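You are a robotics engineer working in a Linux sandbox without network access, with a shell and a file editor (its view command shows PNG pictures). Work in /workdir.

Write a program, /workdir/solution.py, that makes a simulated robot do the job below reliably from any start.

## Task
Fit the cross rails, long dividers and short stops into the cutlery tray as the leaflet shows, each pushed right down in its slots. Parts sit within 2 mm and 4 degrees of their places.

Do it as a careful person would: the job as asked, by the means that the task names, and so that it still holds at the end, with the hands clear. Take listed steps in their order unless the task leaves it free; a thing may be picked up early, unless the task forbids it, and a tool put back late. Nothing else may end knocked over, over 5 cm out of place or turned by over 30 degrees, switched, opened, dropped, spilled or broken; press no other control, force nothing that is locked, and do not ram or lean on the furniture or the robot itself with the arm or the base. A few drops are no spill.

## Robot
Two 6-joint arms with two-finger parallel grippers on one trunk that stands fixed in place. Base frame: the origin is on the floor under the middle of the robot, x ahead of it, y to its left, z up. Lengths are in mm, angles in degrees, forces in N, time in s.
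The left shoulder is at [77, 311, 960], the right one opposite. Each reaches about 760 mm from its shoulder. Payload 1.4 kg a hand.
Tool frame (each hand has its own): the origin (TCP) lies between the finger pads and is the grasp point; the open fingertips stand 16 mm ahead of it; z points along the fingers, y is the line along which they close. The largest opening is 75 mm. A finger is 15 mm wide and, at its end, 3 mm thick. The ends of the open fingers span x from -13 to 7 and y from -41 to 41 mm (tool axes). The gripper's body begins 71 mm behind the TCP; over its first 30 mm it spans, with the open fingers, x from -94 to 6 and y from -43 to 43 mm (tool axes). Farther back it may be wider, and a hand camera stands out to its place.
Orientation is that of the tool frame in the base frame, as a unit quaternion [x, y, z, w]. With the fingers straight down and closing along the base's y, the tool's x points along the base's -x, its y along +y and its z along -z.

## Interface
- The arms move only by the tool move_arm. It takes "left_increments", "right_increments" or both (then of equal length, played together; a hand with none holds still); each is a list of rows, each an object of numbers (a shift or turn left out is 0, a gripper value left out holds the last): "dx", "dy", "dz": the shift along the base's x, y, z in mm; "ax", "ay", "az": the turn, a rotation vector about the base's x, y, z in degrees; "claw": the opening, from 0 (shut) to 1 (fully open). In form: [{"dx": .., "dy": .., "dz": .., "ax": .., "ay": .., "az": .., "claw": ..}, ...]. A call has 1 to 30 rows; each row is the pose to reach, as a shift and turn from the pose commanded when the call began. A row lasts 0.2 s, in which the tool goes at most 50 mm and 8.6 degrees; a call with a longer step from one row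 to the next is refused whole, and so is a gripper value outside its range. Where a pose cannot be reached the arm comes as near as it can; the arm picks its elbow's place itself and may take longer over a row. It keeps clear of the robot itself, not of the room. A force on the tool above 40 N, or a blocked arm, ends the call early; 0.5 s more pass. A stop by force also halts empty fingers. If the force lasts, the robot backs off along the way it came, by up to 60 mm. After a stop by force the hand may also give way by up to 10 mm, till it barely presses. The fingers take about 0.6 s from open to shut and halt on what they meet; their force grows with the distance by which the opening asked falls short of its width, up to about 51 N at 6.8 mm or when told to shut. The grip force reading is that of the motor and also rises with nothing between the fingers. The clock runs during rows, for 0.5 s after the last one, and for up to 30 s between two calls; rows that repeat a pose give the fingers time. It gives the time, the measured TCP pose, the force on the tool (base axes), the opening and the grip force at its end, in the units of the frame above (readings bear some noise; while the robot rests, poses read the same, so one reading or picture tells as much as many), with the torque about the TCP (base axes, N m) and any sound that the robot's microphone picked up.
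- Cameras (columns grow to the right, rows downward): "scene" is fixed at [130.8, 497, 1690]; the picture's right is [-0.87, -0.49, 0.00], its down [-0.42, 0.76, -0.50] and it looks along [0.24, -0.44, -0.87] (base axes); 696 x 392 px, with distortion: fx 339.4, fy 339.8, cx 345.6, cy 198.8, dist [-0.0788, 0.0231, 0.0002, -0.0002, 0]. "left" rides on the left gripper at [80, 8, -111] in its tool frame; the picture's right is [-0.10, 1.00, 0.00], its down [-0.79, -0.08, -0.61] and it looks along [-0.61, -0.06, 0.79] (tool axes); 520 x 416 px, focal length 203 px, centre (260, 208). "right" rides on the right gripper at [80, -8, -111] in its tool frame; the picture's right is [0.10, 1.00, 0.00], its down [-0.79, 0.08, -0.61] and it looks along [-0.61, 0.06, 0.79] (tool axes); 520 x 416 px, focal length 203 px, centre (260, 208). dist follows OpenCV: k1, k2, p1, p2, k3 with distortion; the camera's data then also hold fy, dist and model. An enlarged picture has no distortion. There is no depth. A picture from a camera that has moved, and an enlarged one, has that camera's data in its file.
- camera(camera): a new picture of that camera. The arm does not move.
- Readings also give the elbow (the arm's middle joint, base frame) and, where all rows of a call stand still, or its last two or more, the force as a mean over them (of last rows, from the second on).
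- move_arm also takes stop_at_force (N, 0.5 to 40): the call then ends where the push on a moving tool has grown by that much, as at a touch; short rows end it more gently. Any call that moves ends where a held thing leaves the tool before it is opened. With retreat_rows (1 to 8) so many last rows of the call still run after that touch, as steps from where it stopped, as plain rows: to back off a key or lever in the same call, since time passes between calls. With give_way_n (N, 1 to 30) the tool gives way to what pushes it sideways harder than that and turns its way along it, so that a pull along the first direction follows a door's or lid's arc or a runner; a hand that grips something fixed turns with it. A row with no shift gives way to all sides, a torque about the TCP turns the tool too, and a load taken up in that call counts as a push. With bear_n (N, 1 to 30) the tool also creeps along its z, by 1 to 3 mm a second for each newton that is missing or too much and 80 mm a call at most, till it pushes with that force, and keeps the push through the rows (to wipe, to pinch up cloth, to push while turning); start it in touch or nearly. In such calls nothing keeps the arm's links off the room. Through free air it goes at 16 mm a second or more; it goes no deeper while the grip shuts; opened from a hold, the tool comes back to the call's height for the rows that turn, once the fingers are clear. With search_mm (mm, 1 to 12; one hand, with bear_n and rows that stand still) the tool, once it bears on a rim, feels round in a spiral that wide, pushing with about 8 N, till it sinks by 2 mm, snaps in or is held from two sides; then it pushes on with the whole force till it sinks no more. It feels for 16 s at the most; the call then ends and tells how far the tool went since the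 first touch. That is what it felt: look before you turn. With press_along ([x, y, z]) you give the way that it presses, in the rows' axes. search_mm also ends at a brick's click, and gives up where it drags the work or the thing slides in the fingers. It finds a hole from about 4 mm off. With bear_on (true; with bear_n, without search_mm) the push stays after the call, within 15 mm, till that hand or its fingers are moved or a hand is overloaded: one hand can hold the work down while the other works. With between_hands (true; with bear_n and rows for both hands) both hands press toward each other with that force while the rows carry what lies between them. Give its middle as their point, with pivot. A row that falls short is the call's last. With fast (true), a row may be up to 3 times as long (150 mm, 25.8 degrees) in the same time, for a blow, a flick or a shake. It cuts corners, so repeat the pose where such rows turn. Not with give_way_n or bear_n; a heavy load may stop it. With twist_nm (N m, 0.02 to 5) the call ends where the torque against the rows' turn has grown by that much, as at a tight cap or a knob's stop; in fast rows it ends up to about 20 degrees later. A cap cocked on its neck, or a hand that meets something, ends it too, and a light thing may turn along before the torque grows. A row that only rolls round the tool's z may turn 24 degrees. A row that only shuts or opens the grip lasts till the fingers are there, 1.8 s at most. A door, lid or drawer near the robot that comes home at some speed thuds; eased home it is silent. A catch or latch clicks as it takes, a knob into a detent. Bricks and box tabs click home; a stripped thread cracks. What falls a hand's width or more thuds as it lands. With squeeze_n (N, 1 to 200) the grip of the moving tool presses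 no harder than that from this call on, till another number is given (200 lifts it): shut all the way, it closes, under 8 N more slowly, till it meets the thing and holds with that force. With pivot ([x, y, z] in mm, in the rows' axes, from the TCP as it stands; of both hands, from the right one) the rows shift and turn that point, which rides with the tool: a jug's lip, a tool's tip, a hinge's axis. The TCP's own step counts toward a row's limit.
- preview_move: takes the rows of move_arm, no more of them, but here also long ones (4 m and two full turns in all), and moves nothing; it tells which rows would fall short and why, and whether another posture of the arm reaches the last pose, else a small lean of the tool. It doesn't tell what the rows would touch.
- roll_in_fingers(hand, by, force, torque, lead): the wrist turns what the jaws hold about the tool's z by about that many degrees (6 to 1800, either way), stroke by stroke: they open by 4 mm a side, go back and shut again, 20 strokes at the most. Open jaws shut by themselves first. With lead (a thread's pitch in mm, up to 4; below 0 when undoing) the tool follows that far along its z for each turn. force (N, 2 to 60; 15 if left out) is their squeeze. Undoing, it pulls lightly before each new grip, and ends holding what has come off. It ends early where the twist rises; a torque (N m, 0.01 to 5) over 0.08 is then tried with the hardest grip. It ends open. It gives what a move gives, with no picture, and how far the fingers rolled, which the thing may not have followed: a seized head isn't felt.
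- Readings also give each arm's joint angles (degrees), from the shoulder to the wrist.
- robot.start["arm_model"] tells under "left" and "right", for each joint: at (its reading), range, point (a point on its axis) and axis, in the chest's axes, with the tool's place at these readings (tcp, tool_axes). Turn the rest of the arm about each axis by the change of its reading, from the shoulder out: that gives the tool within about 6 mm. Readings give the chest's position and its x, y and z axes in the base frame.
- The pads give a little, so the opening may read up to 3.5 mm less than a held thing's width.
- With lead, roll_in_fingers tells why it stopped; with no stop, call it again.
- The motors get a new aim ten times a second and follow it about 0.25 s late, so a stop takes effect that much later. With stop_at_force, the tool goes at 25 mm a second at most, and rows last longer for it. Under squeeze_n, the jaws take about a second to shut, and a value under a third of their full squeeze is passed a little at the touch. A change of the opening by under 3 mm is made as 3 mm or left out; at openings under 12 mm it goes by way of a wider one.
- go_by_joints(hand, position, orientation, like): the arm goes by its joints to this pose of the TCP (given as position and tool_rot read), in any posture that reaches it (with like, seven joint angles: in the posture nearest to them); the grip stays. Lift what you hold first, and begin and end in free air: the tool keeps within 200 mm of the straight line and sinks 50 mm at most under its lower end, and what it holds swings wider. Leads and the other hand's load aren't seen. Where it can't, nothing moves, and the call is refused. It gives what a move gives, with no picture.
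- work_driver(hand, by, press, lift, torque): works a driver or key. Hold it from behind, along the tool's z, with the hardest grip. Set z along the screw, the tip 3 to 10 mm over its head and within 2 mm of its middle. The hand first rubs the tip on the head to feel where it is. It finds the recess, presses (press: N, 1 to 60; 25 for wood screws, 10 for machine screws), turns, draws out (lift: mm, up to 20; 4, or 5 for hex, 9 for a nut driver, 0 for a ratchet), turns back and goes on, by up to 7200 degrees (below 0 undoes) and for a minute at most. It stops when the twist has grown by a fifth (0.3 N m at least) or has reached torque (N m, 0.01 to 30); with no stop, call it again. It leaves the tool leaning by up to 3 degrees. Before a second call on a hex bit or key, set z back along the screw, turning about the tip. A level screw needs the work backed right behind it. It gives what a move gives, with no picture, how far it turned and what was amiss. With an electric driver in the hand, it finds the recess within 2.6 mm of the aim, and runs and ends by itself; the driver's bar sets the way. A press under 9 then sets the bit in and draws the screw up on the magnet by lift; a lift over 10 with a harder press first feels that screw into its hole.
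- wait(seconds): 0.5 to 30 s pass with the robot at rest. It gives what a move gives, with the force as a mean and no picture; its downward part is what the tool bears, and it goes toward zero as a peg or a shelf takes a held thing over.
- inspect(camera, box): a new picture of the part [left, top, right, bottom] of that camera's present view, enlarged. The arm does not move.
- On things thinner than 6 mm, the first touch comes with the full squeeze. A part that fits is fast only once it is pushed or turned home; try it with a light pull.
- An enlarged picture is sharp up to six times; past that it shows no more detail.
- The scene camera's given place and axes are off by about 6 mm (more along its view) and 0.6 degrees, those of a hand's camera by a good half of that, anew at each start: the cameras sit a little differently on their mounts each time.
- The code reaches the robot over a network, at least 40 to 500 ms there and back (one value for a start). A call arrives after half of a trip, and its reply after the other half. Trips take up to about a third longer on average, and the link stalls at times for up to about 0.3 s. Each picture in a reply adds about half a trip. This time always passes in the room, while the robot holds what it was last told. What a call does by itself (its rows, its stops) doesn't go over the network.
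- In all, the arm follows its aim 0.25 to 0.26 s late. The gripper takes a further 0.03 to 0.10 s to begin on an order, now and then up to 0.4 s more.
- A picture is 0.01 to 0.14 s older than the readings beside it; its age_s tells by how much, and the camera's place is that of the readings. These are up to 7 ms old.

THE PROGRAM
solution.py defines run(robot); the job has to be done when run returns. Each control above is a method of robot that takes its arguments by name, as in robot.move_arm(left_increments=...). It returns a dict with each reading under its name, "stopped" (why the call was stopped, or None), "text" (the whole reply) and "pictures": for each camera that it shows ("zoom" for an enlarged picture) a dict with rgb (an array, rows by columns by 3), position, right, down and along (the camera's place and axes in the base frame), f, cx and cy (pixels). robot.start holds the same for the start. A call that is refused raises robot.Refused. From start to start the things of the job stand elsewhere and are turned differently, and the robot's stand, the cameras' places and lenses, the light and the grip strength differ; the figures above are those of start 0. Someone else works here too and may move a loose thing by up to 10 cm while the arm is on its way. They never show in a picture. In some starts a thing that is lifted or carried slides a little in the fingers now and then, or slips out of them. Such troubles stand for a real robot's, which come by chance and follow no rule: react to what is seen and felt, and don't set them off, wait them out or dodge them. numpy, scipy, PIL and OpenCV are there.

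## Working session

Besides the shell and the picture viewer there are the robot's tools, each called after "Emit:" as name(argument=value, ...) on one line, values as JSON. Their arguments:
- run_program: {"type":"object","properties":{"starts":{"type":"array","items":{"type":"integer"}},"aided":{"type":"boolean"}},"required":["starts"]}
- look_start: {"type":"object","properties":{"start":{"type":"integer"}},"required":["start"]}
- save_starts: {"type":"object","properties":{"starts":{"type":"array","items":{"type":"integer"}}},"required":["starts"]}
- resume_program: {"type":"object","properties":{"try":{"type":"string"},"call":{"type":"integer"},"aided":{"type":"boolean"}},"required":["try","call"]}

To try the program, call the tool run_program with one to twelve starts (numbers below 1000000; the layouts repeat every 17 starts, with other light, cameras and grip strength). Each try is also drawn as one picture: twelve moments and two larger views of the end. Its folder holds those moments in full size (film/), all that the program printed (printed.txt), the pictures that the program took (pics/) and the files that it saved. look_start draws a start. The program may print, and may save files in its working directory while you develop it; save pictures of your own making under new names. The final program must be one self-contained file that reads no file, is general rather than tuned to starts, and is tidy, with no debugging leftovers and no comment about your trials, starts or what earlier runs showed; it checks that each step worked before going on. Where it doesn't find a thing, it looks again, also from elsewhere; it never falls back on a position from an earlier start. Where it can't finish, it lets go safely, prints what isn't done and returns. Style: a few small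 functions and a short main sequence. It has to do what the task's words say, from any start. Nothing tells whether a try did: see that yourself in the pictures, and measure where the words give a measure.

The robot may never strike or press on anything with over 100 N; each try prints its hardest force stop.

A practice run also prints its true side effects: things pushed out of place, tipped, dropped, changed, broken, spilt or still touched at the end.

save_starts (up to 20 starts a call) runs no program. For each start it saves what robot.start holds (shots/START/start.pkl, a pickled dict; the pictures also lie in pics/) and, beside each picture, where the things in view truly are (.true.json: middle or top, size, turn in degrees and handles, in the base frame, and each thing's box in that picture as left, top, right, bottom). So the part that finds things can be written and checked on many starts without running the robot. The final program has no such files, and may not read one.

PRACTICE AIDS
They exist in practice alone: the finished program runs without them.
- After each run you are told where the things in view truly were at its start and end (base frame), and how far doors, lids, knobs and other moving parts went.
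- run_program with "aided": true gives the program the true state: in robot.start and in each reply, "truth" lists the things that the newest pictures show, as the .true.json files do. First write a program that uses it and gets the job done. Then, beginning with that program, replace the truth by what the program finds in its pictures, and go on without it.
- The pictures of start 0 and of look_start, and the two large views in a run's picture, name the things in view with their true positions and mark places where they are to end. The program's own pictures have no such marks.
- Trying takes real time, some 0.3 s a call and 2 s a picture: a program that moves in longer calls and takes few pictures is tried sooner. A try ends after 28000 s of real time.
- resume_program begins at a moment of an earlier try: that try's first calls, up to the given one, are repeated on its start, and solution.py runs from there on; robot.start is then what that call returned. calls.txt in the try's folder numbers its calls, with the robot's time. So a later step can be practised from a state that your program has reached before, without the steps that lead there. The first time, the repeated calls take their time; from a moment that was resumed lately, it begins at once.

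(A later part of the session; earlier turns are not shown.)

```bash
cd /workdir/dev/src; cat b_wsearch.py b_xstray.py c_arm.py
```

```text
GRID = 3
GROUND = np.stack(np.meshgrid(np.arange(90, 900, GRID), np.arange(-750, 750, GRID)), -1)
Fit = namedtuple('Fit', 'share pose')


def best_fit(fits):
    return max(fits, key=lambda fit: fit.share, default=Fit(0, None))


def colour_map(views, height, colours, near):
    """How much like one of these colours each spot of a level plane looks; near views count most."""
    points = np.dstack([GROUND, np.full(GROUND.shape[:2], height)])
    total, count = 0, 0.1
    for view in views:
        pixels = view.project(points)
        seen = view.inside(pixels) / (1 + (np.linalg.norm(points - view.eye[:3, 3], axis=-1) / near) ** 6)
        difference = np.log(sample(view.rgb, pixels) + 15)[:, :, None] - np.log(np.minimum(np.multiply(colours, view.exposure()), 255) + 15)
        light = difference.mean(-1, keepdims=True)
        likeness = np.exp(-(((difference - light) / 0.15) ** 2).sum(-1) - (light[..., 0] / 0.5) ** 2).max(-1)
        total, count = total + likeness * seen, count + seen
    return (total / count).astype(np.float32)


def pattern_mean(image, points, turn):
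    """The map's mean over a pattern of points, for each place of the pattern at this turn."""
    cells = np.round(apply(pose(turn=(0, 0, turn)), points)[:, :2] / GRID).astype(int)
    half = np.abs(cells).max(0)
    kernel = np.zeros(2 * half[::-1] + 1, np.float32)
    np.add.at(kernel, tuple((cells + half).T[::-1]), 1 / len(cells))
    return cv2.filter2D(image, -1, kernel, borderType=cv2.BORDER_CONSTANT)


def within(place, half_sides):
    """The spots of the map that lie in a rectangle round this pose."""
    return (np.abs((GROUND - place[:2, 3]) @ place[:2, :2]) < half_sides).all(-1)


def best_places(score, turns, z, apart, count):
    """The poses at the highest peaks of the maps score(turn), some way apart lengthwise or across."""
    maps = np.array([score(turn) for turn in turns])
    best, places = maps.max(0), []
    while len(places) < count and best.max() > 0.05:
        i, j = np.unravel_index(best.argmax(), best.shape)
        places.append(pose((*GROUND[i, j], z), (0, 0, turns[maps[:, i, j].argmax()])))
        debug('peak', score=best.max(), at=twist(places[-1])[[0, 1, 5]])
        best[within(places[-1], apart)] = 0
    return places


def tray_places(view):
    """Where a wooden rim surrounds felt."""
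    rim = cv2.dilate(colour_map([view], TABLE_Z + 56, WOOD, 900), np.ones((5, 5)))
    felt = colour_map([view], TABLE_Z + 6, [FELT], 900)
    ring = TRAY.points[TRAY.points[:, 2] == 56]
    floor = corners(np.linspace(-110, 110, 23), np.linspace(-70, 70, 15), 0)
    walls = [ring[ring[:, axis] * sign >= TRAY.size[axis] / 2 - 10] for axis, sign in product((0, 1), (1, -1))]

    def score(turn):
        return np.prod([pattern_mean(rim, wall, turn) + 0.1 for wall in walls], 0) ** 0.5 * pattern_mean(felt, floor, turn)

    return best_places(score, np.arange(-90, 90, 4), TABLE_Z, 25, 4)


def locate_tray(view):
    """The tray's pose as this view alone has it, or None."""
    def fitted(place):
        tray = Thing(TRAY, place)
        for reach in ((12, 12, 30, 0, 0, 4), (6, 6, 15, 0, 0, 2), None):
            share, motion = match([view], [tray], [tray], raised(tray.pose, 40), (6, 6, 12, 3, 3, 3), reach, (3, 3, 15, 1, 1, 2))
            tray.pose = motion @ tray.pose
        debug('tray', view, [tray], [tray], share=share, shown=view.shows(tray), at=twist(tray.pose))
        return Fit(share * (view.shows(tray) > 0.75), tray.pose)

    best = best_fit(map(fitted, tray_places(view)))
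    return best_fit([best, fitted(best.pose @ HALF_TURN)]).pose if best.share > 0.72 else None


def ridge_map(view, height):
    """How much each spot of a level plane looks like a narrow, bright strip of wood."""
    brightness = sample(view.soft[..., 0], view.project(np.dstack([GROUND, np.full(GROUND.shape[:2], height)])))
    ridge = cv2.morphologyEx(brightness, cv2.MORPH_TOPHAT, np.ones((5, 5)))
    return np.minimum(ridge / 0.25, 1) * np.sqrt(colour_map([view], height, WOOD, 330))


def part_places(views, shape, tray):
    """Where a bar of this shape's length and colour stands, clear of the tray."""
    length, width, height = shape.size
    top, side = colour_map(views, FOOT_Z + height, shape.colours[:1], 330), colour_map(views, FOOT_Z + 0.6 * height, shape.colours, 330)
    images = [np.sqrt(top * side)] + [0.6 * ridge_map(view, FOOT_Z + height - 2) for view in views[-2:] if shape is DIVIDER]
    images = [image * ~within(tray.pose, TRAY.size[:2] / 2 + 6) for image in images]
    bar, flanks = (corners(np.arange(-length / 2, length / 2), ys, 0) for ys in ((0,), (-width / 2 - 9, width / 2 + 9)))
    ends = corners(np.outer((-1, 1), length / 2 + np.arange(4, 15)).ravel(), 0, 0)

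    def score(turn):
        return np.max([pattern_mean(image, bar, turn) - pattern_mean(image, flanks, turn) - 0.4 * pattern_mean(image, ends, turn)
                       for image in images], 0)

    return best_places(score, np.arange(-90, 90, 400 / length), FOOT_Z, (0.7 * length, 12), 8)
def likeness(colours, shape):
    """From -1 to 1: whether these log colours have the shape's hue, which is yellowish for wood and reddish for the rest."""
    red, yellow = np.moveaxis(-np.diff(colours), -1, 0)
    margin = np.minimum(yellow - 0.24, 0.75 * yellow - red) if shape.colours is WOOD else np.minimum(red - 0.25, red - 0.75 * yellow)
    return np.tanh(margin / 0.04)


def evidence(view, shape, things):
    """For each pixel, the distance to the known things and a vote for this shape, which is none where they explain the colour."""
    pixels = np.stack(np.meshgrid(*map(np.arange, view.size)), -1)
    targets = apply(view.eye, 300 * unit(np.dstack([(pixels - view.centre) / view.focal, np.ones(pixels.shape[:2])])))
    bands = [cast(view.eye[:3, 3], band.reshape(-1, 3), things) for band in np.array_split(targets, 16)]
    reach, colour = (np.concatenate(part) for part in zip(*bands))
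    reach, expected = reach.reshape(view.free.shape), np.log(colour + 15).reshape(view.rgb.shape)
    seen = np.log(cv2.GaussianBlur(view.rgb, (0, 0), 0.7) + 15)
    votes = likeness(seen - np.median((seen - expected)[np.isfinite(reach) & view.inside(pixels)], 0), shape)
    explained = cv2.dilate(likeness(expected, shape), np.ones((3, 3))) > 0
    return 300 * reach, np.where(explained, np.minimum(votes, 0), votes) * view.inside(pixels)


def stray_places(views, shape, things, last, reach):
    """The poses near the last one, any way up, at which the shape covers most votes; found by a random climb from many starts."""
    maps, random = [evidence(view, shape, things) for view in views], np.random.default_rng(0)
    body = random.permuted(np.tile(np.linspace(-0.5, 0.5, 100), (3, 1)), axis=1).T * shape.size
    rim = body[:60] / np.abs(body[:60] / (shape.size / 2 + 8))[:, ::2].max(1, keepdims=True)

    def score(places, turns):
        points, total = np.vstack([body, rim]) @ turns.transpose(0, 2, 1) + places[:, None], 0
        for view, (distance, votes) in zip(views, maps):
            index, sight = view.index(view.project(points)), places - view.eye[:3, 3]
            area = np.abs(unit(sight)[:, None] @ turns)[:, 0] @ (shape.size.prod() / shape.size)
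            votes = votes[index] * (np.linalg.norm(points - view.eye[:3, 3], axis=-1) < distance[index])
            total = total + area * (votes[:, :100].mean(1) - 0.7 * votes[:, 100:].clip(0).mean(1))
        return total - 100 * (TABLE_Z - points[:, :100, 2].min(1)).clip(0)

    places = np.r_[last[:2, 3], TABLE_Z + 40] + random.normal(0, (reach, reach, 20), (20000, 3))
    angles = random.normal((0, 0, yaw(last)), (90, 1500 / shape.size[0], 100 * reach / shape.size[0]), (20000, 3))
    turns = Rotation.from_euler('xyz', angles, degrees=True).as_matrix()
    best = np.argsort(-score(places, turns))[:30]
    for step in np.geomspace(12, 0.7, 30):
        steps = random.normal(0, step, (30, 50, 6)) * (random.random((30, 50, 6)) < 0.5)
        steps[:, 0] = 0
        places, turns, steps = places[best].repeat(50, 0), turns[best].repeat(50, 0), steps.reshape(-1, 6)
        places = places + (turns @ steps[:, :3, None])[..., 0]
        turns = turns @ Rotation.from_rotvec(steps[:, 3:] * 2 / shape.size[[2, 0, 0]]).as_matrix()
        scores = score(places, turns).reshape(30, 50)
        best = scores.argmax(1) + 50 * np.arange(30)
    best = best[np.argsort(-scores.max(1))]
    debug('strays', scores=-np.sort(-scores.max(1))[:30:3])
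    return [frame_of(places[i], turns[i].T) for i in best]
JOINTS = [0, 1, 3, 4, 5, 6]
STIFFNESS = np.radians([80, 80, 80, 12, 10, 10]) * 1000
FULL_OPENING = 75
TIP = (3.5, 0, 15.5)
DOWN = pose(turn=(0, 180, 0))
FINGER_OUTLINE = [((7.3, 20.8, -49), (7.1, 6.4, -14.2)), ((7.1, 6.4, -14.2), (6.9, 1.9, 12)),
                  ((6.9, 1.9, 12), (5, 0.7, 15.4)), ((-2.6, -0.6, 16), (-30.2, 0.2, -15.7))]


FINGER_Z, FINGER_BACK, FINGER_THICK = (-70, -46, -35, -15, 16), (-94, -94, -58, -31, -4), (28, 22, 16, 6.5, 3)
FINGER = [corners(np.linspace(np.interp(z, FINGER_Z, FINGER_BACK), 7, 9), (0, np.interp(z, FINGER_Z, FINGER_THICK)), z)
          for z in np.linspace(16, -70, 17)]
PALM = corners(np.linspace(-94, 6, 6), np.linspace(-43, 43, 6), (-71, -101))
WRIST = corners((-75, -13), (-31, 31), (-101, -170))
CAMERA = corners((70, 83, 96), np.linspace(-20, 20, 5), (-104, -132))
JOINT = corners((-40, 40), (-40, 40), (-40, 40))


def hand_lumps(opening):
    """The hand as convex lumps, in the tool's frame."""
    pieces = [np.vstack(FINGER[first:first + 5]) + (0, opening / 2, 0) for first in range(0, 16, 4)]
    return [piece * (1, sign, 1) for piece in pieces for sign in (1, -1)] + [PALM, WRIST, CAMERA]


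def hand_pose(position, heading, lean=0):
    """Fingers down, leaning forward along the heading; the camera is behind them."""
    return pose(position, (0, 0, heading)) @ pose(turn=(0, -lean, 0)) @ DOWN


def gap(first, second):
    """Shift and turn from one pose to another, in the base's axes."""
    turn = Rotation.from_matrix(second[:3, :3] @ first[:3, :3].T).as_rotvec(degrees=True)
    return np.r_[second[:3, 3] - first[:3, 3], turn]


def nudged(place, step):
    """The pose shifted, and turned about its own origin, in the base's axes."""
    moved = pose(turn=step[3:]) @ place
    moved[:3, 3] = place[:3, 3] + step[:3]
    return moved


def frame_of(position, axes):
    place = pose(position)
    place[:3, :3] = Rotation.from_matrix(np.transpose(axes)).as_matrix()
    return place


class Arm:
    """Joint angles and aims are as the motors read them; tool poses are true ones, as far as the camera has shown.

    offsets and base come from the calibration; fix corrects what is left at the place where the hand now works."""

    def __init__(self, robot, side):
        self.robot, self.side = robot, side
        model = {key: np.array(value) for key, value in robot.start['arm_model'][side].items()}
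        self.zero, self.limits = model['at'][JOINTS], model['range'][JOINTS]
        self.pivots, self.axes = model['point'][JOINTS] + robot.start['chest position'], unit(model['axis'][JOINTS])
        self.rest = frame_of(model['tcp'] + robot.start['chest position'], model['tool_axes'])
        self.sign = np.sign(self.pivots[0, 1])
        self.offsets, self.base, self.fix, self.sag = np.zeros(6), np.eye(4), np.eye(4), np.zeros(6)
        self.held, self.hold = None, None
        self.read(robot.start)
        self.aim = self.reading
        self.lens = robot.start['pictures'][side]
        self.mount = inv(self.tool) @ frame_of(self.lens['position'], [self.lens[key] for key in ('right', 'down', 'along')])
        self.finger_share = 0.5

    def chain(self, joints):
        """The tool's pose, its Jacobian (per radian) and a point on each joint's axis."""
        turns = Rotation.from_rotvec(self.axes * (joints - self.zero)[:, None], degrees=True).as_matrix()
        link, step, pivots, axes = np.eye(4), np.eye(4), np.zeros((6, 3)), np.zeros((6, 3))
        for i, turn in enumerate(turns):
            pivots[i], axes[i] = apply(link, self.pivots[i]), link[:3, :3] @ self.axes[i]
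            step[:3, :3], step[:3, 3] = turn, self.pivots[i] - turn @ self.pivots[i]
            link = link @ step
        tool = link @ self.rest
        return tool, np.vstack([np.cross(axes, tool[:3, 3] - pivots).T, axes.T]), pivots

    def inverse(self, tool, joints, limits):
        weights = np.array([1, 1, 1, 200, 200, 200.0])
        for _ in range(40):
            reached, jacobian, _ = self.chain(joints)
            miss = gap(reached, tool)
            miss = np.r_[miss[:3], np.radians(miss[3:])] * weights
            if np.linalg.norm(miss) < 0.02:
                break
            jacobian = jacobian * weights[:, None]
            step = np.degrees(jacobian.T @ np.linalg.solve(jacobian @ jacobian.T + 100 * np.eye(6), miss))
            joints = np.clip(joints + step * min(1, 20 / np.abs(step).max()), *limits.T)
        return joints, np.linalg.norm(miss)

    def solve(self, tool, seed=None, margin=2):
        """The joint angles for a true pose, and by how much they miss it."""
        seed = self.joints if seed is None else seed
        limits = self.limits + self.offsets[:, None] + (margin, -margin)
        joints, miss = self.inverse(inv(self.fix @ self.base) @ tool, seed + self.offsets, limits)
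        return joints - self.offsets, miss

    def tool_at(self, joints):
        return self.fix @ self.base @ self.chain(joints + self.offsets)[0]

    @property
    def tool(self):
        return self.tool_at(self.joints)

    @property
    def eye(self):
        return self.tool @ self.mount

    def lumps(self, joints=None):
        """The hand and the arm's links as convex lumps."""
        joints = self.joints if joints is None else joints
        tool, pivots = self.tool_at(joints), self.chain(joints)[2]
        links = [np.vstack([JOINT + point for point in np.linspace(pivots[i], pivots[i + 1], 4)]) for i in (1, 2, 3)]
        return [apply(tool, lump) for lump in hand_lumps(self.opening)] + links

    def read(self, reply):
        self.reading = pose(reply[self.side + '_position'])
        self.reading[:3, :3] = Rotation.from_quat(reply[self.side + '_tool_rot']).as_matrix()
        angles = np.array(reply[self.side + '_joint angles'])[JOINTS]
        self.joints = self.inverse(self.reading, angles, self.limits + (-9, 9))[0]
        self.opening = reply[self.side + '_gripper_width']
        self.force = np.array(reply[self.side + '_wrist_force'])
        self.correct(np.eye(4))

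    def correct(self, motion):
        self.fix = motion @ self.fix
        if self.held:
            self.held.pose = self.tool @ self.hold

    def play(self, aims, opening=None):
        """Send aims as rows, in steps that the robot takes."""
        steps = [self.aim]
        for aim in aims:
            start, way = steps[-1], gap(steps[-1], aim)
            count = int(max(np.linalg.norm(way[:3]) / 45, np.linalg.norm(way[3:]) / 8)) + 1
            steps += [nudged(start, way * (i + 1) / count) for i in range(count)]
        for first in range(1, len(steps), 30):
            batch = steps[first:first + 30]
            rows = [dict(zip(('dx', 'dy', 'dz', 'ax', 'ay', 'az'), gap(self.aim, aim).tolist())) for aim in batch]
            if opening is not None:
                rows[0]['claw'] = opening / FULL_OPENING
            reply = self.robot.move_arm(**{self.side + '_increments': rows})
            self.read(reply)
            cut_short = reply['stopped'] or 'out of reach' in reply['text']
            self.aim = nudged(self.reading, self.sag) if cut_short else batch[-1]
            if self.held and (self.opening < 2 or 'left the tool' in reply['text']):
                name, self.held = self.held.shape.name, None
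                raise Trouble(f'a {name} slipped out of the fingers')
            if cut_short:
                return

    def line(self, start, end, speed):
        """Aims within reach that take the tool along a straight line, easing in and out."""
        first, last = (self.inverse(aim, seed, self.limits)[0] for aim, seed in ((start, self.joints), (end, self.zero)))
        way = gap(start, end)
        turn = np.linalg.norm(way[3:])
        count = int(7.5 * max(np.linalg.norm(way[:3]), 6 * turn, 3 * np.abs(last - first).max()) / speed) + 1
        aims = []
        for share in np.arange(1, count + 1) / count:
            share = share ** 2 * (3 - 2 * share)
            aim, joints = nudged(start, share * way), first + share * (last - first)
            if turn > 120:
                aim[:3, :3] = self.chain(joints)[0][:3, :3]
            aims.append(self.chain(self.inverse(aim, joints, self.limits + (1, -1))[0])[0])
        return aims

    def aim_for(self, tool, push=np.zeros(6)):
        """The soft joints' aim must lead them for the tool to rest at this pose and exert this force and moment."""
        reading, jacobian, _ = self.chain(self.solve(tool)[0])
        lead = jacobian @ (jacobian.T @ push / STIFFNESS)
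        return nudged(reading, self.sag + np.r_[np.radians(lead[:3]), lead[3:]])

    def move(self, *tools, speed=170, opening=None, pause=1):
        """Through free air."""
        aims = [self.aim]
        for tool in tools:
            aims += self.line(aims[-1], self.aim_for(tool), speed)
        self.play(aims[1:] + aims[-1:] * pause, opening)
        self.sag += 0.25 * np.clip(gap(self.reading, self.aim) - self.sag, -4, 4)

    def settle(self, tool, within=1.0, tries=4):
        """Work the soft joints' lag off, till the tool rests at this pose; gives how far from it the tool stays."""
        goal, start, lead = self.chain(self.solve(tool)[0])[0], self.aim, np.zeros(6)
        for _ in range(tries):
            miss = gap(self.reading, goal)
            if np.linalg.norm(miss * (1, 1, 0.6, 1, 1, 2)) < within or np.abs(lead).max() == 8:
                break
            lead = np.clip(lead + 0.8 * np.clip(miss, -6, 6), -8, 8)
            self.play([nudged(start, lead)] * 2)
        return np.linalg.norm(gap(self.tool, tool)[:3])

    def grip(self, opening):
        self.play([self.aim] * 4, opening)

    def picture(self, point=None, times=1):
        """A picture from the hand's camera, enlarged round a point if one is given."""
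        if point is None:
            picture = self.robot.camera(camera=self.side)['pictures'][self.side]
        else:
            lens = View(self.lens, self.eye)
            half = lens.size / times / 2
            middle = np.clip(lens.project(point), half, lens.size - half)
            box = np.r_[middle - half, middle + half].astype(int).tolist()
            picture = self.robot.inspect(camera=self.side, box=box)['pictures']['zoom']
        return View(picture, self.eye).hide(self.lumps()[:-3])

    def find_fingers(self, view):
        """Correct the camera's mount by where it sees the open fingers, if this view shows them best so far."""
        view = View({**self.lens, 'rgb': view.rgb}, self.mount)
        points, normals = [], []
        for sign, ends in product((1, -1), FINGER_OUTLINE):
            start, end = np.add(ends, (0, self.opening / 2, 0)) * (1, sign, 1)
            points += list(np.linspace(start, end, 14)[1:-1])
            normals += [unit(view.project(end) - view.project(start))[::-1] * (-sign, sign)] * 12
        edges = [Edges(view, np.array(points), np.array(normals), np.full((len(points), 3), 0.577), np.ones(len(points)))]
        starts = likely_starts(edges, view.eye, (9, 9, 12, 0, 0, 0), (1.5, 1.5, 3, 1, 1, 1))
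        share, motion = max((fit_edges(edges, view.eye, start, (3, 3, 3, 0.1, 0.1, 0.1)) for start in starts), key=lambda fit: fit[0])
        debug('fingers', share=share, moved=twist(inv(self.mount) @ inv(motion) @ self.mount))
        if share > self.finger_share:
            self.finger_share, self.mount = share, inv(motion) @ self.mount

    def calibrate(self, sightings):
        """Fit joint offsets and base to pairs of joint angles and true camera poses; gives how far each is missed."""
        def misses(values):
            self.offsets, self.base, self.fix = values[:6], pose(values[6:9], values[9:]), np.eye(4)
            return np.array([gap(self.tool_at(joints) @ self.mount, eye) for joints, eye in sightings]) * (1, 1, 1, 5, 5, 5)

        spread = (2.5,) * 6 + (60, 60, 4, 0.4, 0.4, 8)
        values = least_squares(lambda v: np.r_[misses(v).ravel(), v / spread], np.zeros(12)).x
        return np.abs(misses(values)).max(1)
```

```bash
cd /workdir/dev/src; cat d_cell.py d_survey.py e_plan.py
```

```text
SAFE_Z = TABLE_Z + 78
# From where a hand seeks the tray (x, y toward its own side, z, heading, lean), and spots round the tray to look down on.
POSTS = ((300, 250, 1060, -25, 15), (330, 80, 1080, -20, 10), (300, 300, 1060, 10, 15), (240, 180, 1080, -45, 0))
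SPOTS = ((0, -240), (0, 200), (-80, -290), (-80, 270), (60, -200), (60, 170), (0, -380), (0, 360), (-180, -100), (-180, 100))


def viewpoint(arm, target, heading, lean, distance):
    """The tool pose at which the camera has the target in the free part of its picture."""
    tool = hand_pose((0, 0, 0), heading, lean)
    return pose(target - apply(tool @ arm.mount, distance * unit(np.array([0, -0.45, 1])))) @ tool


def reachable(arm, tools):
    """Those of these poses that are in free air and well within reach, each with its joint angles."""
    found = []
    for tool in tools:
        points = apply(tool, np.vstack(hand_lumps(FULL_OPENING)))
        if points[:, 2].min() > SAFE_Z + 30 and points[:, 0].min() > 170:
            joints, miss = arm.solve(tool, arm.zero, margin=12)
            if miss < 1:
                found.append((tool, joints))
    return found


def viewpoints(arm, target, distances):
    bearing = np.degrees(np.arctan2(*(target - arm.pivots[0])[1::-1]))
    return reachable(arm, [viewpoint(arm, target, bearing + turn, lean, distance)
                           for distance, lean, turn in product(distances, (0, 15, 30), (0, -40, 40, -80, 80))])


class Cell:
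    """What is known of the tray and the parts, and the arms that look at them."""

    def __init__(self, robot):
        self.arms = [Arm(robot, side) for side in ('left', 'right')]
        self.tray, self.loose, self.done, self.missed = None, [], [], []

    @property
    def fitted(self):
        return [self.tray] + self.done

    @property
    def things(self):
        return self.fitted + self.loose

    @property
    def middle(self):
        return raised(self.tray.pose, 50)[:3, 3]

    @property
    def ahead(self):
        """The tray's pose, with x away from the robot."""
        return self.tray.pose @ WAYS_ROUND[int(self.tray.pose[0, 0] < 0)]

    def besides(self, part):
        return [thing for thing in self.things if thing is not part]

    def empty(self, shape):
        return [seat for seat in SEATS[shape] if not any(part.seat is seat for part in self.done)]

    def lacks(self, shape):
        return len(self.empty(shape)) > sum(part.shape is shape for part in self.loose)

    def tick_off(self, part, seat):
        part.pose, part.seat = self.tray.pose @ seat, seat
        self.done.append(part)

    def other(self, arm):
        return self.arms[arm is self.arms[0]]

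    def look(self, arm, *enlarged):
        return arm.picture(*enlarged).hide(self.other(arm).lumps())

    def move_tray(self, motion):
        for thing in self.fitted:
            thing.pose = motion @ thing.pose

    def travel(self, arm, tool, opening=None):
        """Up, across and down."""
        points = np.vstack(hand_lumps(arm.opening) + ([apply(arm.hold, arm.held.shape.points)] if arm.held else []))
        rise, fall = (SAFE_Z - apply(end, points)[:, 2].min() for end in (arm.tool, tool))
        if rise > 5:
            arm.move(raised(arm.tool, rise), speed=120)
        arm.correct(inv(arm.fix))
        arm.move(*([raised(tool, fall)] if fall > 5 else []), tool, opening=opening, pause=2)

    def park(self, arm):
        self.travel(arm, hand_pose((270, 420 * arm.sign, TABLE_Z + 250), 0))

    def make_room(self, worker, *tools):
        """Park the idle arm if it is near the way of the working one through these poses."""
        idle = self.other(worker)
        tree = cKDTree(np.vstack(idle.lumps()))
        joints = np.linspace(*[worker.solve(tool, worker.zero)[0] for tool in (tools[0], tools[-1])], 4)
        if min(tree.query(np.vstack(worker.lumps(q)))[0].min() for q in joints) < 80:
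            self.park(idle)

    def stand_by(self, arm, part):
        """Put an empty hand where it is clear of the other arm and faces the part."""
        lumps = self.other(arm).lumps()
        tree, middle = cKDTree(np.vstack(lumps)), part.points.mean(0)

        def cost(option):
            tool, joints = option
            view = View(arm.lens, tool @ arm.mount).hide(lumps)
            sight = middle - view.eye[:3, 3]
            end_on = (unit(sight[:2]) @ part.pose[:2, 0]) ** 2
            room = tree.query(np.vstack(arm.lumps(joints)))[0].min()
            beyond = apply(inv(self.ahead) @ tool, PALM)[:, 0].max() - 150
            return (8 * (1 - view.shows(part)) + 6 * end_on + max(0, 90 - room) / 5 + max(0, beyond) / 10
                    + np.linalg.norm(sight) / 150 + np.abs(joints - arm.joints).max() / 100)

        options = reachable(arm, [viewpoint(arm, (middle + self.middle) / 2, -arm.sign * heading, lean, distance)
                                  for heading, lean, distance in product(range(-15, 120, 15), (20, 33, 45), (290, 360, 450))])
        tool, joints = min(options or [(arm.tool, arm.joints)], key=cost)
        debug('post', tool=twist(tool)[:3], heading=yaw(tool @ DOWN), joints=joints, cost=cost((tool, joints)), options=len(options))
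        if np.abs(joints - arm.joints).max() > 3:
            self.travel(arm, tool, FULL_OPENING)

    def place_eye(self, arm, view, doubt):
        """Correct the arm's pose, which is off by up to doubt degrees, by where its camera sees the tray."""
        stride, spread = np.degrees(3 / view.focal), np.array((2, 2, 2, 0.5, 0.5, 0.5)) * doubt
        lattice = (0, 0, 4 * doubt, doubt + 0.5, doubt + 0.5, doubt - 1), (1, 1, 15, stride, stride, 2.5)
        share, motion = match([view], self.fitted, self.things, view.eye, spread, *lattice)
        if share > 0.4:
            view.eye = inv(motion) @ view.eye
            share, motion = match([view], self.fitted, self.things, view.eye, spread)
            view.eye = inv(motion) @ view.eye
        debug('eye', view, self.fitted, self.things, share=share, moved=gap(arm.tool, view.eye @ inv(arm.mount)))
        if share > 0.68:
            arm.correct(view.eye @ inv(arm.eye))
        view.eye = arm.eye
        return share > 0.68

    def follow_tray(self, arm, view):
        """As place_eye, for an arm at rest in free air: a shift along the table counts as the tray's."""
        fix = arm.fix
        if not self.place_eye(arm, view, 2):
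            return False
        shift = on_table(fix @ inv(arm.fix) @ self.tray.pose) @ inv(self.tray.pose)
        self.move_tray(shift)
        arm.correct(shift)
        view.eye = arm.eye
        return True

    def seek_tray(self, arm):
        """Look far round its last place for a tray that was moved."""
        view = self.look(arm)
        share, motion = match([view], self.fitted, self.things, self.tray.pose, (4, 4, 2, 0.5, 0.5, 1),
                              (105, 105, 0, 0, 0, 20), (5, 5, 1, 1, 1, 2.5))
        debug('seek', share=share, moved=twist(inv(self.tray.pose) @ motion @ self.tray.pose))
        if share > 0.6:
            self.move_tray(on_table(motion @ self.tray.pose) @ inv(self.tray.pose))

    def observe(self, arm, part):
        """An enlarged view of a part and the tray from an empty hand, as a list that is empty if the tray is not in it."""
        middle = apply(part.pose, (0, 0, part.shape.size[2] / 3))
        times = 1.28 * np.linalg.norm(arm.eye[:3, 3] - middle) / (part.shape.size[0] / 2 + 100)
        view = self.look(arm, middle, max(1.2, times))
        if self.follow_tray(arm, view):
            return [view]
        self.seek_tray(arm)
        return [view] if self.follow_tray(arm, view) else []

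    def see_part(self, part, views, frame, spread, *lattice):
        """Move the part to where the views show it; gives the share of its edges that fit."""
        share, motion = match(views, [part], self.things, frame, spread, *lattice)
        before = part.pose
        if share > 0.3:
            part.pose = motion @ part.pose
            share, motion = match(views, [part], self.things, frame, np.array(spread) / 3)
        part.pose = motion @ part.pose if share > 0.4 else before
        for view in views:
            debug('part', view, [part], self.things, share=share, moved=twist(inv(frame) @ part.pose @ inv(before) @ frame))
        return share
LOOK_ALIKES = {RAIL: [(0, 0, 0), (180, 0, 0)],
               DIVIDER: [(0, 0, 0), (180, 0, 0), (0, 180, 0), (0, 0, 180)],
               STOP: [(0, pitch, 0) for pitch in (0, 90, 180, 270)]}


def find_tray(cell, arm):
    """Look from post to post for the tray; gives the joint angles and the true camera pose where it was seen."""
    for x, y, z, heading, lean in POSTS:
        cell.travel(arm, hand_pose((x, y * arm.sign, z), heading * arm.sign, lean), FULL_OPENING)
        view = arm.picture()
        arm.find_fingers(view)
        view.eye = arm.eye
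        seen = locate_tray(view)
        if seen is not None:
            cell.tray = cell.tray or Thing(TRAY, on_table(seen))
            seen = seen @ WAYS_ROUND[int(seen[:3, 0] @ cell.tray.pose[:3, 0] < 0)]
            return arm.joints, cell.tray.pose @ inv(seen) @ view.eye
    raise Trouble(f'the {arm.side} camera does not find the tray')


def calibrate(cell, arm):
    """Look at the tray from well-spread postures and fit the arm's model to what the camera saw; gives the views."""
    sightings, views = [find_tray(cell, arm)], []
    arm.calibrate(sightings)
    options = viewpoints(arm, cell.middle, (260, 330))
    while options and len(sightings) < 5:
        distances = [min(np.linalg.norm(joints - seen) for seen, _ in sightings) for _, joints in options]
        cell.travel(arm, options.pop(np.argmax(distances))[0])
        view = arm.picture()
        arm.find_fingers(view)
        view.eye = arm.eye
        if cell.place_eye(arm, view, 5):
            sightings.append((arm.joints, view.eye))
            views.append(view)
            misses = arm.calibrate(sightings)
            debug('miss', joints=arm.joints, miss=misses, offsets=arm.offsets, base=twist(arm.base))
            if misses.max() > 5:
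                sightings.pop(misses.argmax())
                arm.calibrate(sightings)
        else:
            sightings = [find_tray(cell, arm)]
            arm.calibrate(sightings)
    return views


def find_parts(cell, views, shape):
    """Add the parts of this shape that near views show well to the loose ones."""
    def fitted(part, place, near):
        part.pose, turn = place, 200 / shape.size[0]
        lattice = (6 + shape.size[0] / 10, 8, 4, 0, 0, 3 * turn), (3, 2, 4, 1, 1, turn)
        share = cell.see_part(part, near, place, (3, 3, 3, 0.3, 0.3, turn), *lattice)
        debug('found', name=shape.name, share=share, views=len(near), at=twist(part.pose), err=find_error(cell, part))
        return Fit(share, part.pose)

    for place in part_places(views, shape, cell.tray):
        others, part = cell.things, Thing(shape, place @ WAYS_ROUND[int(place[:3, 0] @ cell.tray.pose[:3, 0] < 0)])
        if cell.lacks(shape) and clearances(part.points, others).min() > 1:
            near = [view for view in views if view.shows(part) > 0.6 and np.linalg.norm((view.eye - place)[:2, 3]) < 330]
            near = sorted(near, key=lambda view: np.linalg.norm((view.eye - place)[:2, 3]))[:2]
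            cell.loose.append(part)
            best = fitted(part, part.pose, near)
            if shape is DIVIDER and best.share > 0.5:
                turned = fitted(part, best.pose @ HALF_TURN, near)
                best = turned if turned.share > best.share + 0.04 else best
            part.pose = best.pose
            if best.share < 0.6 or part.pose[2, 3] > FOOT_Z + 5 or clearances(part.points, others).min() < 0:
                cell.loose.remove(part)


def look_at(cell, target, distance=360, earlier=(), times=None):
    """A view of the target from above and from elsewhere than the earlier ones, as a list that is empty if no hand gets there."""
    def cost(option):
        arm, tool = option
        eye = (tool @ arm.mount)[:3, 3]
        apart = min([np.linalg.norm(eye - view.eye[:3, 3]) for view in earlier] + [220])
        return np.linalg.norm((eye - target)[:2]) + np.linalg.norm(arm.pivots[0] - tool[:3, 3]) / 4 - 2 * apart

    options = [(arm, tool) for arm in cell.arms for tool, _ in viewpoints(arm, target, (distance,))]
    if not options:
        return []
    arm, tool = min(options, key=cost)
    cell.make_room(arm, arm.tool, tool)
    cell.travel(arm, tool, FULL_OPENING)
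    view = cell.look(arm)
    if not cell.place_eye(arm, view, 2):
        cell.seek_tray(arm)
        cell.place_eye(arm, view, 2)
    return [cell.look(arm, target, times) if times else view]


def search(cell, shapes, views=()):
    """Look round the tray till the parts of these shapes are all found."""
    views = list(views)
    for spots in zip(SPOTS[::2], SPOTS[1::2]):
        if any(map(cell.lacks, shapes)):
            views += [view for spot in spots for view in look_at(cell, apply(cell.ahead, (*spot, 40)))]
            for shape in filter(cell.lacks, SEATS if views else ()):
                find_parts(cell, views, shape)


def find_stray(cell, part, views, reach):
    """Add the part to the loose ones if the views show it, any way up, round its last place."""
    shape, last, others = part.shape, part.pose, cell.things
    middle, turns = pose((0, 0, shape.size[2] / 2)), np.degrees(2 / shape.size[[2, 0, 0]])

    def fitted(place, turn):
        part.pose, stride = place @ pose(turn=turn) @ inv(middle), np.r_[3, 3, 3, 3 * turns]
        share = cell.see_part(part, views, part.pose @ middle, 1.3 * stride, stride * (1 + shape.size[0] // 40, 1, 1, 1, 1, 1), stride)
        return Fit(share + 0.03 * min(0, clearances(part.points, others).min() + 2), part.pose)

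    places = stray_places(views, shape, others, last, reach)
    cell.loose.append(part)
    best = best_fit(fitted(place, turn) for place in places[:4] for turn in LOOK_ALIKES[shape])
    best = best_fit([fitted(best.pose @ middle, turn) for turn in LOOK_ALIKES[shape]])
    part.pose = best.pose
    for view in views:
        debug('stray', view, [part], cell.things, share=best.share, at=twist(inv(cell.tray.pose) @ part.pose), err=stray_error(cell, part))
    if best.share < 0.7:
        part.pose = last
        cell.loose.remove(part)
    return best.share >= 0.7


def recover(cell, part):
    """Look for a part that is no longer where it should be. It may also have dropped into a seat."""
    cell.loose.remove(part)
    part.strayed, target, views = True, np.r_[part.points.mean(0)[:2], TABLE_Z + 30], []
    for reach, distance, times in ((35, 300, 1.6), (35, 240, 1.6), (90, 380, 1.3)):
        for _ in range(3):
            views += look_at(cell, target, distance, views[-3:], times)
        if views and find_stray(cell, part, views[-3:], reach):
            break
    for seat, way in product(cell.empty(part.shape), WAYS_ROUND):
        if np.linalg.norm(part.points - apply(cell.tray.pose @ seat @ way, part.shape.points), axis=1).max() < 3:
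            cell.loose = [other for other in cell.loose if other is not part]
            return cell.tick_off(part, seat)


def survey(cell):
    views = []
    for arm in cell.arms:
        cell.park(cell.other(arm))
        views += calibrate(cell, arm)
    search(cell, SEATS, views)
FACE_GRIPS = {RAIL: (-22, 15), DIVIDER: (-40, 22), STOP: (0, 18)}
EAR_GRIP = 4
PULL = 45

HANDOVER, AWKWARD, HOPELESS = 15, 50, 150
ODD_SPOTS = {RAIL: corners((-78, -25, 25, 78), 0, 0), DIVIDER: corners((-65, -35, 20, 72), 0, 0), STOP: corners((-10, 0, 10), 0, (-12, 0))}

# In the part's frame, pose is the tool's and away takes it clear; short is how far above its seat it has to let the part go.
Grip = namedtuple('Grip', 'pose width away short cost')
Plan = namedtuple('Plan', 'cost arm seat grip part take opening giver', defaults=(None,) * 7)
by_cost = attrgetter('cost')


def grips(shape):
    """The ways to hold a part near its top: by its faces, or a stop by its ears where the arm has to reach far."""
    along, depth = FACE_GRIPS[shape]
    for lean, flip in product(range(0, 50, 5), WAYS_ROUND):
        centring = depth * (np.tan(np.radians(lean)) - np.tan(np.radians(42 - lean))) / 2
        faces = hand_pose((along + centring, 0, shape.size[2] - depth), 0, lean) @ pose((0, 0, -16))
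        yield Grip(flip @ faces, shape.size[1], np.array([0, 0, depth + 14]), 0, lean / 8)
        if shape is STOP:
            ears = hand_pose((0, 0, shape.size[2] - EAR_GRIP), 90, lean) @ pose((-3.5, 0, -15.5))
            yield Grip(flip @ ears, shape.size[0], np.array([0, 0, EAR_GRIP + 14]), EAR_GRIP, 6 + lean / 8)


def odd_grips(shape):
    """The ways to hold a part that has fallen over: across any of its sides that the hand spans, from all round."""
    sides = [((0, 0, 0), shape.size[1]), ((90, 0, 0), shape.size[2])] + [((0, 0, 90), 44)] * (shape is STOP)
    for (across, width), spot, turn, flip in product(sides, ODD_SPOTS[shape], range(0, 360, 15), WAYS_ROUND):
        tips = pose(spot + (0, 0, shape.size[2] / 2), across) @ pose(turn=(0, turn, 0)) @ flip
        if abs(spot @ tips[:3, 1]) < 0.1 and (shape is STOP or abs(tips[0, 2]) < 0.75):
            deeper = shape.size[1] / 2 - 1 - 5 * abs(tips[1, 0])
            yield Grip(tips @ pose(np.subtract((0, 0, deeper), TIP)), width, -35 * tips[:3, 2], 0, 0)


def strain(arm, tools, bend):
    """How awkward these poses are for the arm, which is at its best with the elbow bent, the wrist off its stops and the trunk clear."""
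    cost, joints = 0, arm.zero
    for tool in tools:
        joints, miss = arm.solve(tool, joints)
        if miss > 0.5:
            return np.inf
        room = np.minimum(joints - arm.limits[:, 0], arm.limits[:, 1] - joints)
        near_trunk = max(0, 148 - apply(tool, CAMERA)[:, 0].min())
        cost = max(cost, max(0, bend - joints[2]) ** 2 / 50 + ((12 - room[3:]).clip(0) ** 2).sum() / 10 + near_trunk ** 2 / 10)
    return cost


def crowding(tool, opening, things):
    points = apply(tool, np.vstack(hand_lumps(opening)))
    room = np.minimum(clearances(points, things), points[:, 2] - TABLE_Z)
    return max(0, 5 - room.min()) ** 2 / 2 + 2 * (room < 0).sum()


def faces_outward(arm, tool):
    return tool[:2, 0] @ unit(tool[:2, 3] - arm.pivots[0, :2]) < 0.3


def seat_plans(cell, shape, seat):
    """The ways to hold a part while it goes into this seat, best first."""
    plans = []
    for arm, grip in product(cell.arms, grips(shape)):
        tool = raised(cell.tray.pose @ seat @ grip.pose, 2 * grip.short)
        if faces_outward(arm, tool):
            cost = grip.cost + strain(arm, [tool, raised(tool, 60)], 70) + crowding(tool, grip.width + 14, cell.things)
            plans.append(Plan(cost, arm, seat, grip))
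    return sorted(plans, key=by_cost)


def takes(plan):
    return [flip @ plan.grip.pose for flip in (WAYS_ROUND[:1] if plan.part.shape is DIVIDER else WAYS_ROUND)]


def with_take(cell, plan, take, limit):
    """The plan, with the cost of taking its part from where it is in this way; infinite where it passes the limit."""
    tool = plan.part.pose @ take
    cost = plan.cost + sum(12 for missed in cell.missed if np.linalg.norm(gap(missed, tool)) < 30)
    if cost < limit and faces_outward(plan.arm, tool):
        cost += strain(plan.arm, [tool, raised(tool, 45)], 50)
        if cost < limit:
            openings = [min(FULL_OPENING, plan.grip.width + room) for room in (22, 14, 8)]
            penalty, opening = min((crowding(tool, opening, cell.besides(plan.part)) + 1.8 * i, opening) for i, opening in enumerate(openings))
            return plan._replace(cost=cost + penalty, take=take, opening=opening)
    return plan._replace(cost=np.inf)


def best_plan(cell, part, seat, plans):
    """The best of these ways by which the part can also be taken from where it is."""
    best = Plan(HOPELESS, seat=seat, part=part)
    for plan in plans:
        plan = plan._replace(part=part)
        for take in takes(plan):
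            best = min(best, with_take(cell, plan, take, best.cost), key=by_cost)
    return best


def match_parts(cell, shape):
    """Plans for the empty seats of this kind, as far as there are parts, with the least cost in all."""
    parts = [part for part in cell.loose if part.shape is shape]
    ways = [(seat, seat_plans(cell, shape, seat)) for seat in cell.empty(shape)]
    plans = [[best_plan(cell, part, *way) for part in parts] for way in ways]
    return [plans[i][j] for i, j in zip(*linear_sum_assignment([[plan.cost for plan in row] for row in plans]))]


def hands_apart(giver, taker):
    """The room between two hands on one part, less a margin that grows toward their wrists."""
    giving, taking = (np.vstack(hand_lumps(plan.grip.width + 14)) for plan in (giver, taker))
    distances = cKDTree(apply(giver.take, giving)).query(apply(taker.take, taking))[0]
    return (distances - 0.25 * np.linalg.norm(taking - TIP, axis=1)).min()


def meetings(cell, giver, taker):
    """Poses of the part over the tray at which each hand comes down on it from its own side."""
    first, second = giver.take[:3, 2], taker.take[:3, 2]
    down, across = unit(first + second), unit(first - second) * taker.arm.sign
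    between = frame_of((giver.take + taker.take)[:3, 3] / 2, [np.cross(across, down), across, down])
    for heading, lean in product((0, -30, 30, -60, 60), (0, 30)):
        place = hand_pose(((cell.middle[0] + 380) / 2, cell.middle[1] / 2, SAFE_Z + 60), heading, lean) @ inv(between)
        yield raised(place, max(0, SAFE_Z + 10 - apply(place, giver.part.shape.points)[:, 2].min()))


def handover_plan(cell, direct):
    """The direct plan, or a better one in which the other hand picks the part up as it lies and passes it on."""
    best, part = direct, direct.part
    givers = [with_take(cell, Plan(HANDOVER + grip.cost, arm, None, grip, part), grip.pose, direct.cost)
              for arm, grip in product(cell.arms, odd_grips(part.shape)) if (part.pose @ grip.pose)[2, 2] < -0.6]
    takers = [plan._replace(part=part) for seat in cell.empty(part.shape) for plan in seat_plans(cell, part.shape, seat)]
    takers = [plan._replace(take=take, opening=min(FULL_OPENING, plan.grip.width + 22)) for plan in takers for take in takes(plan)]
    pairs = [(giver, taker) for giver, taker in product(givers, takers)
             if giver.cost < direct.cost and giver.arm is not taker.arm and -0.6 < giver.take[:3, 2] @ taker.take[:3, 2] < 0.5]
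    for giver, taker in sorted(pairs, key=lambda pair: pair[0].cost + pair[1].cost):
        if giver.cost + taker.cost > best.cost - 3:
            break
        cost = giver.cost + taker.cost + max(0, 6 - hands_apart(giver, taker)) ** 2
        for place in meetings(cell, giver, taker) if cost < best.cost else ():
            total = cost + strain(giver.arm, [place @ giver.take], 50)
            if total < best.cost:
                total += strain(taker.arm, [place @ raised(taker.take, height) for height in (0, 70)], 50)
                best = min(best, taker._replace(cost=total, giver=giver._replace(seat=inv(cell.tray.pose) @ place)), key=by_cost)
    return best


def next_plan(cell, shape):
    """A part that strayed goes first, as it may lie in the way of the others."""
    plan = max(match_parts(cell, shape), key=lambda plan: plan.part.strayed, default=None)
    if not plan:
        raise Trouble(f'no {shape.name} is to be seen')
    return handover_plan(cell, plan) if plan.part.strayed or plan.cost > AWKWARD else plan


def too_far(cell, shape):
    """Whether the arms would reach these seats much better with the tray pulled toward the robot."""
    shift, costs = pose(-PULL * cell.ahead[:3, 0]), []
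    for motion in (shift, inv(shift)):
        costs.append(max([plan.cost for plan in match_parts(cell, shape)], default=0))
        cell.move_tray(motion)
    return costs[0] > costs[1] + 10
```

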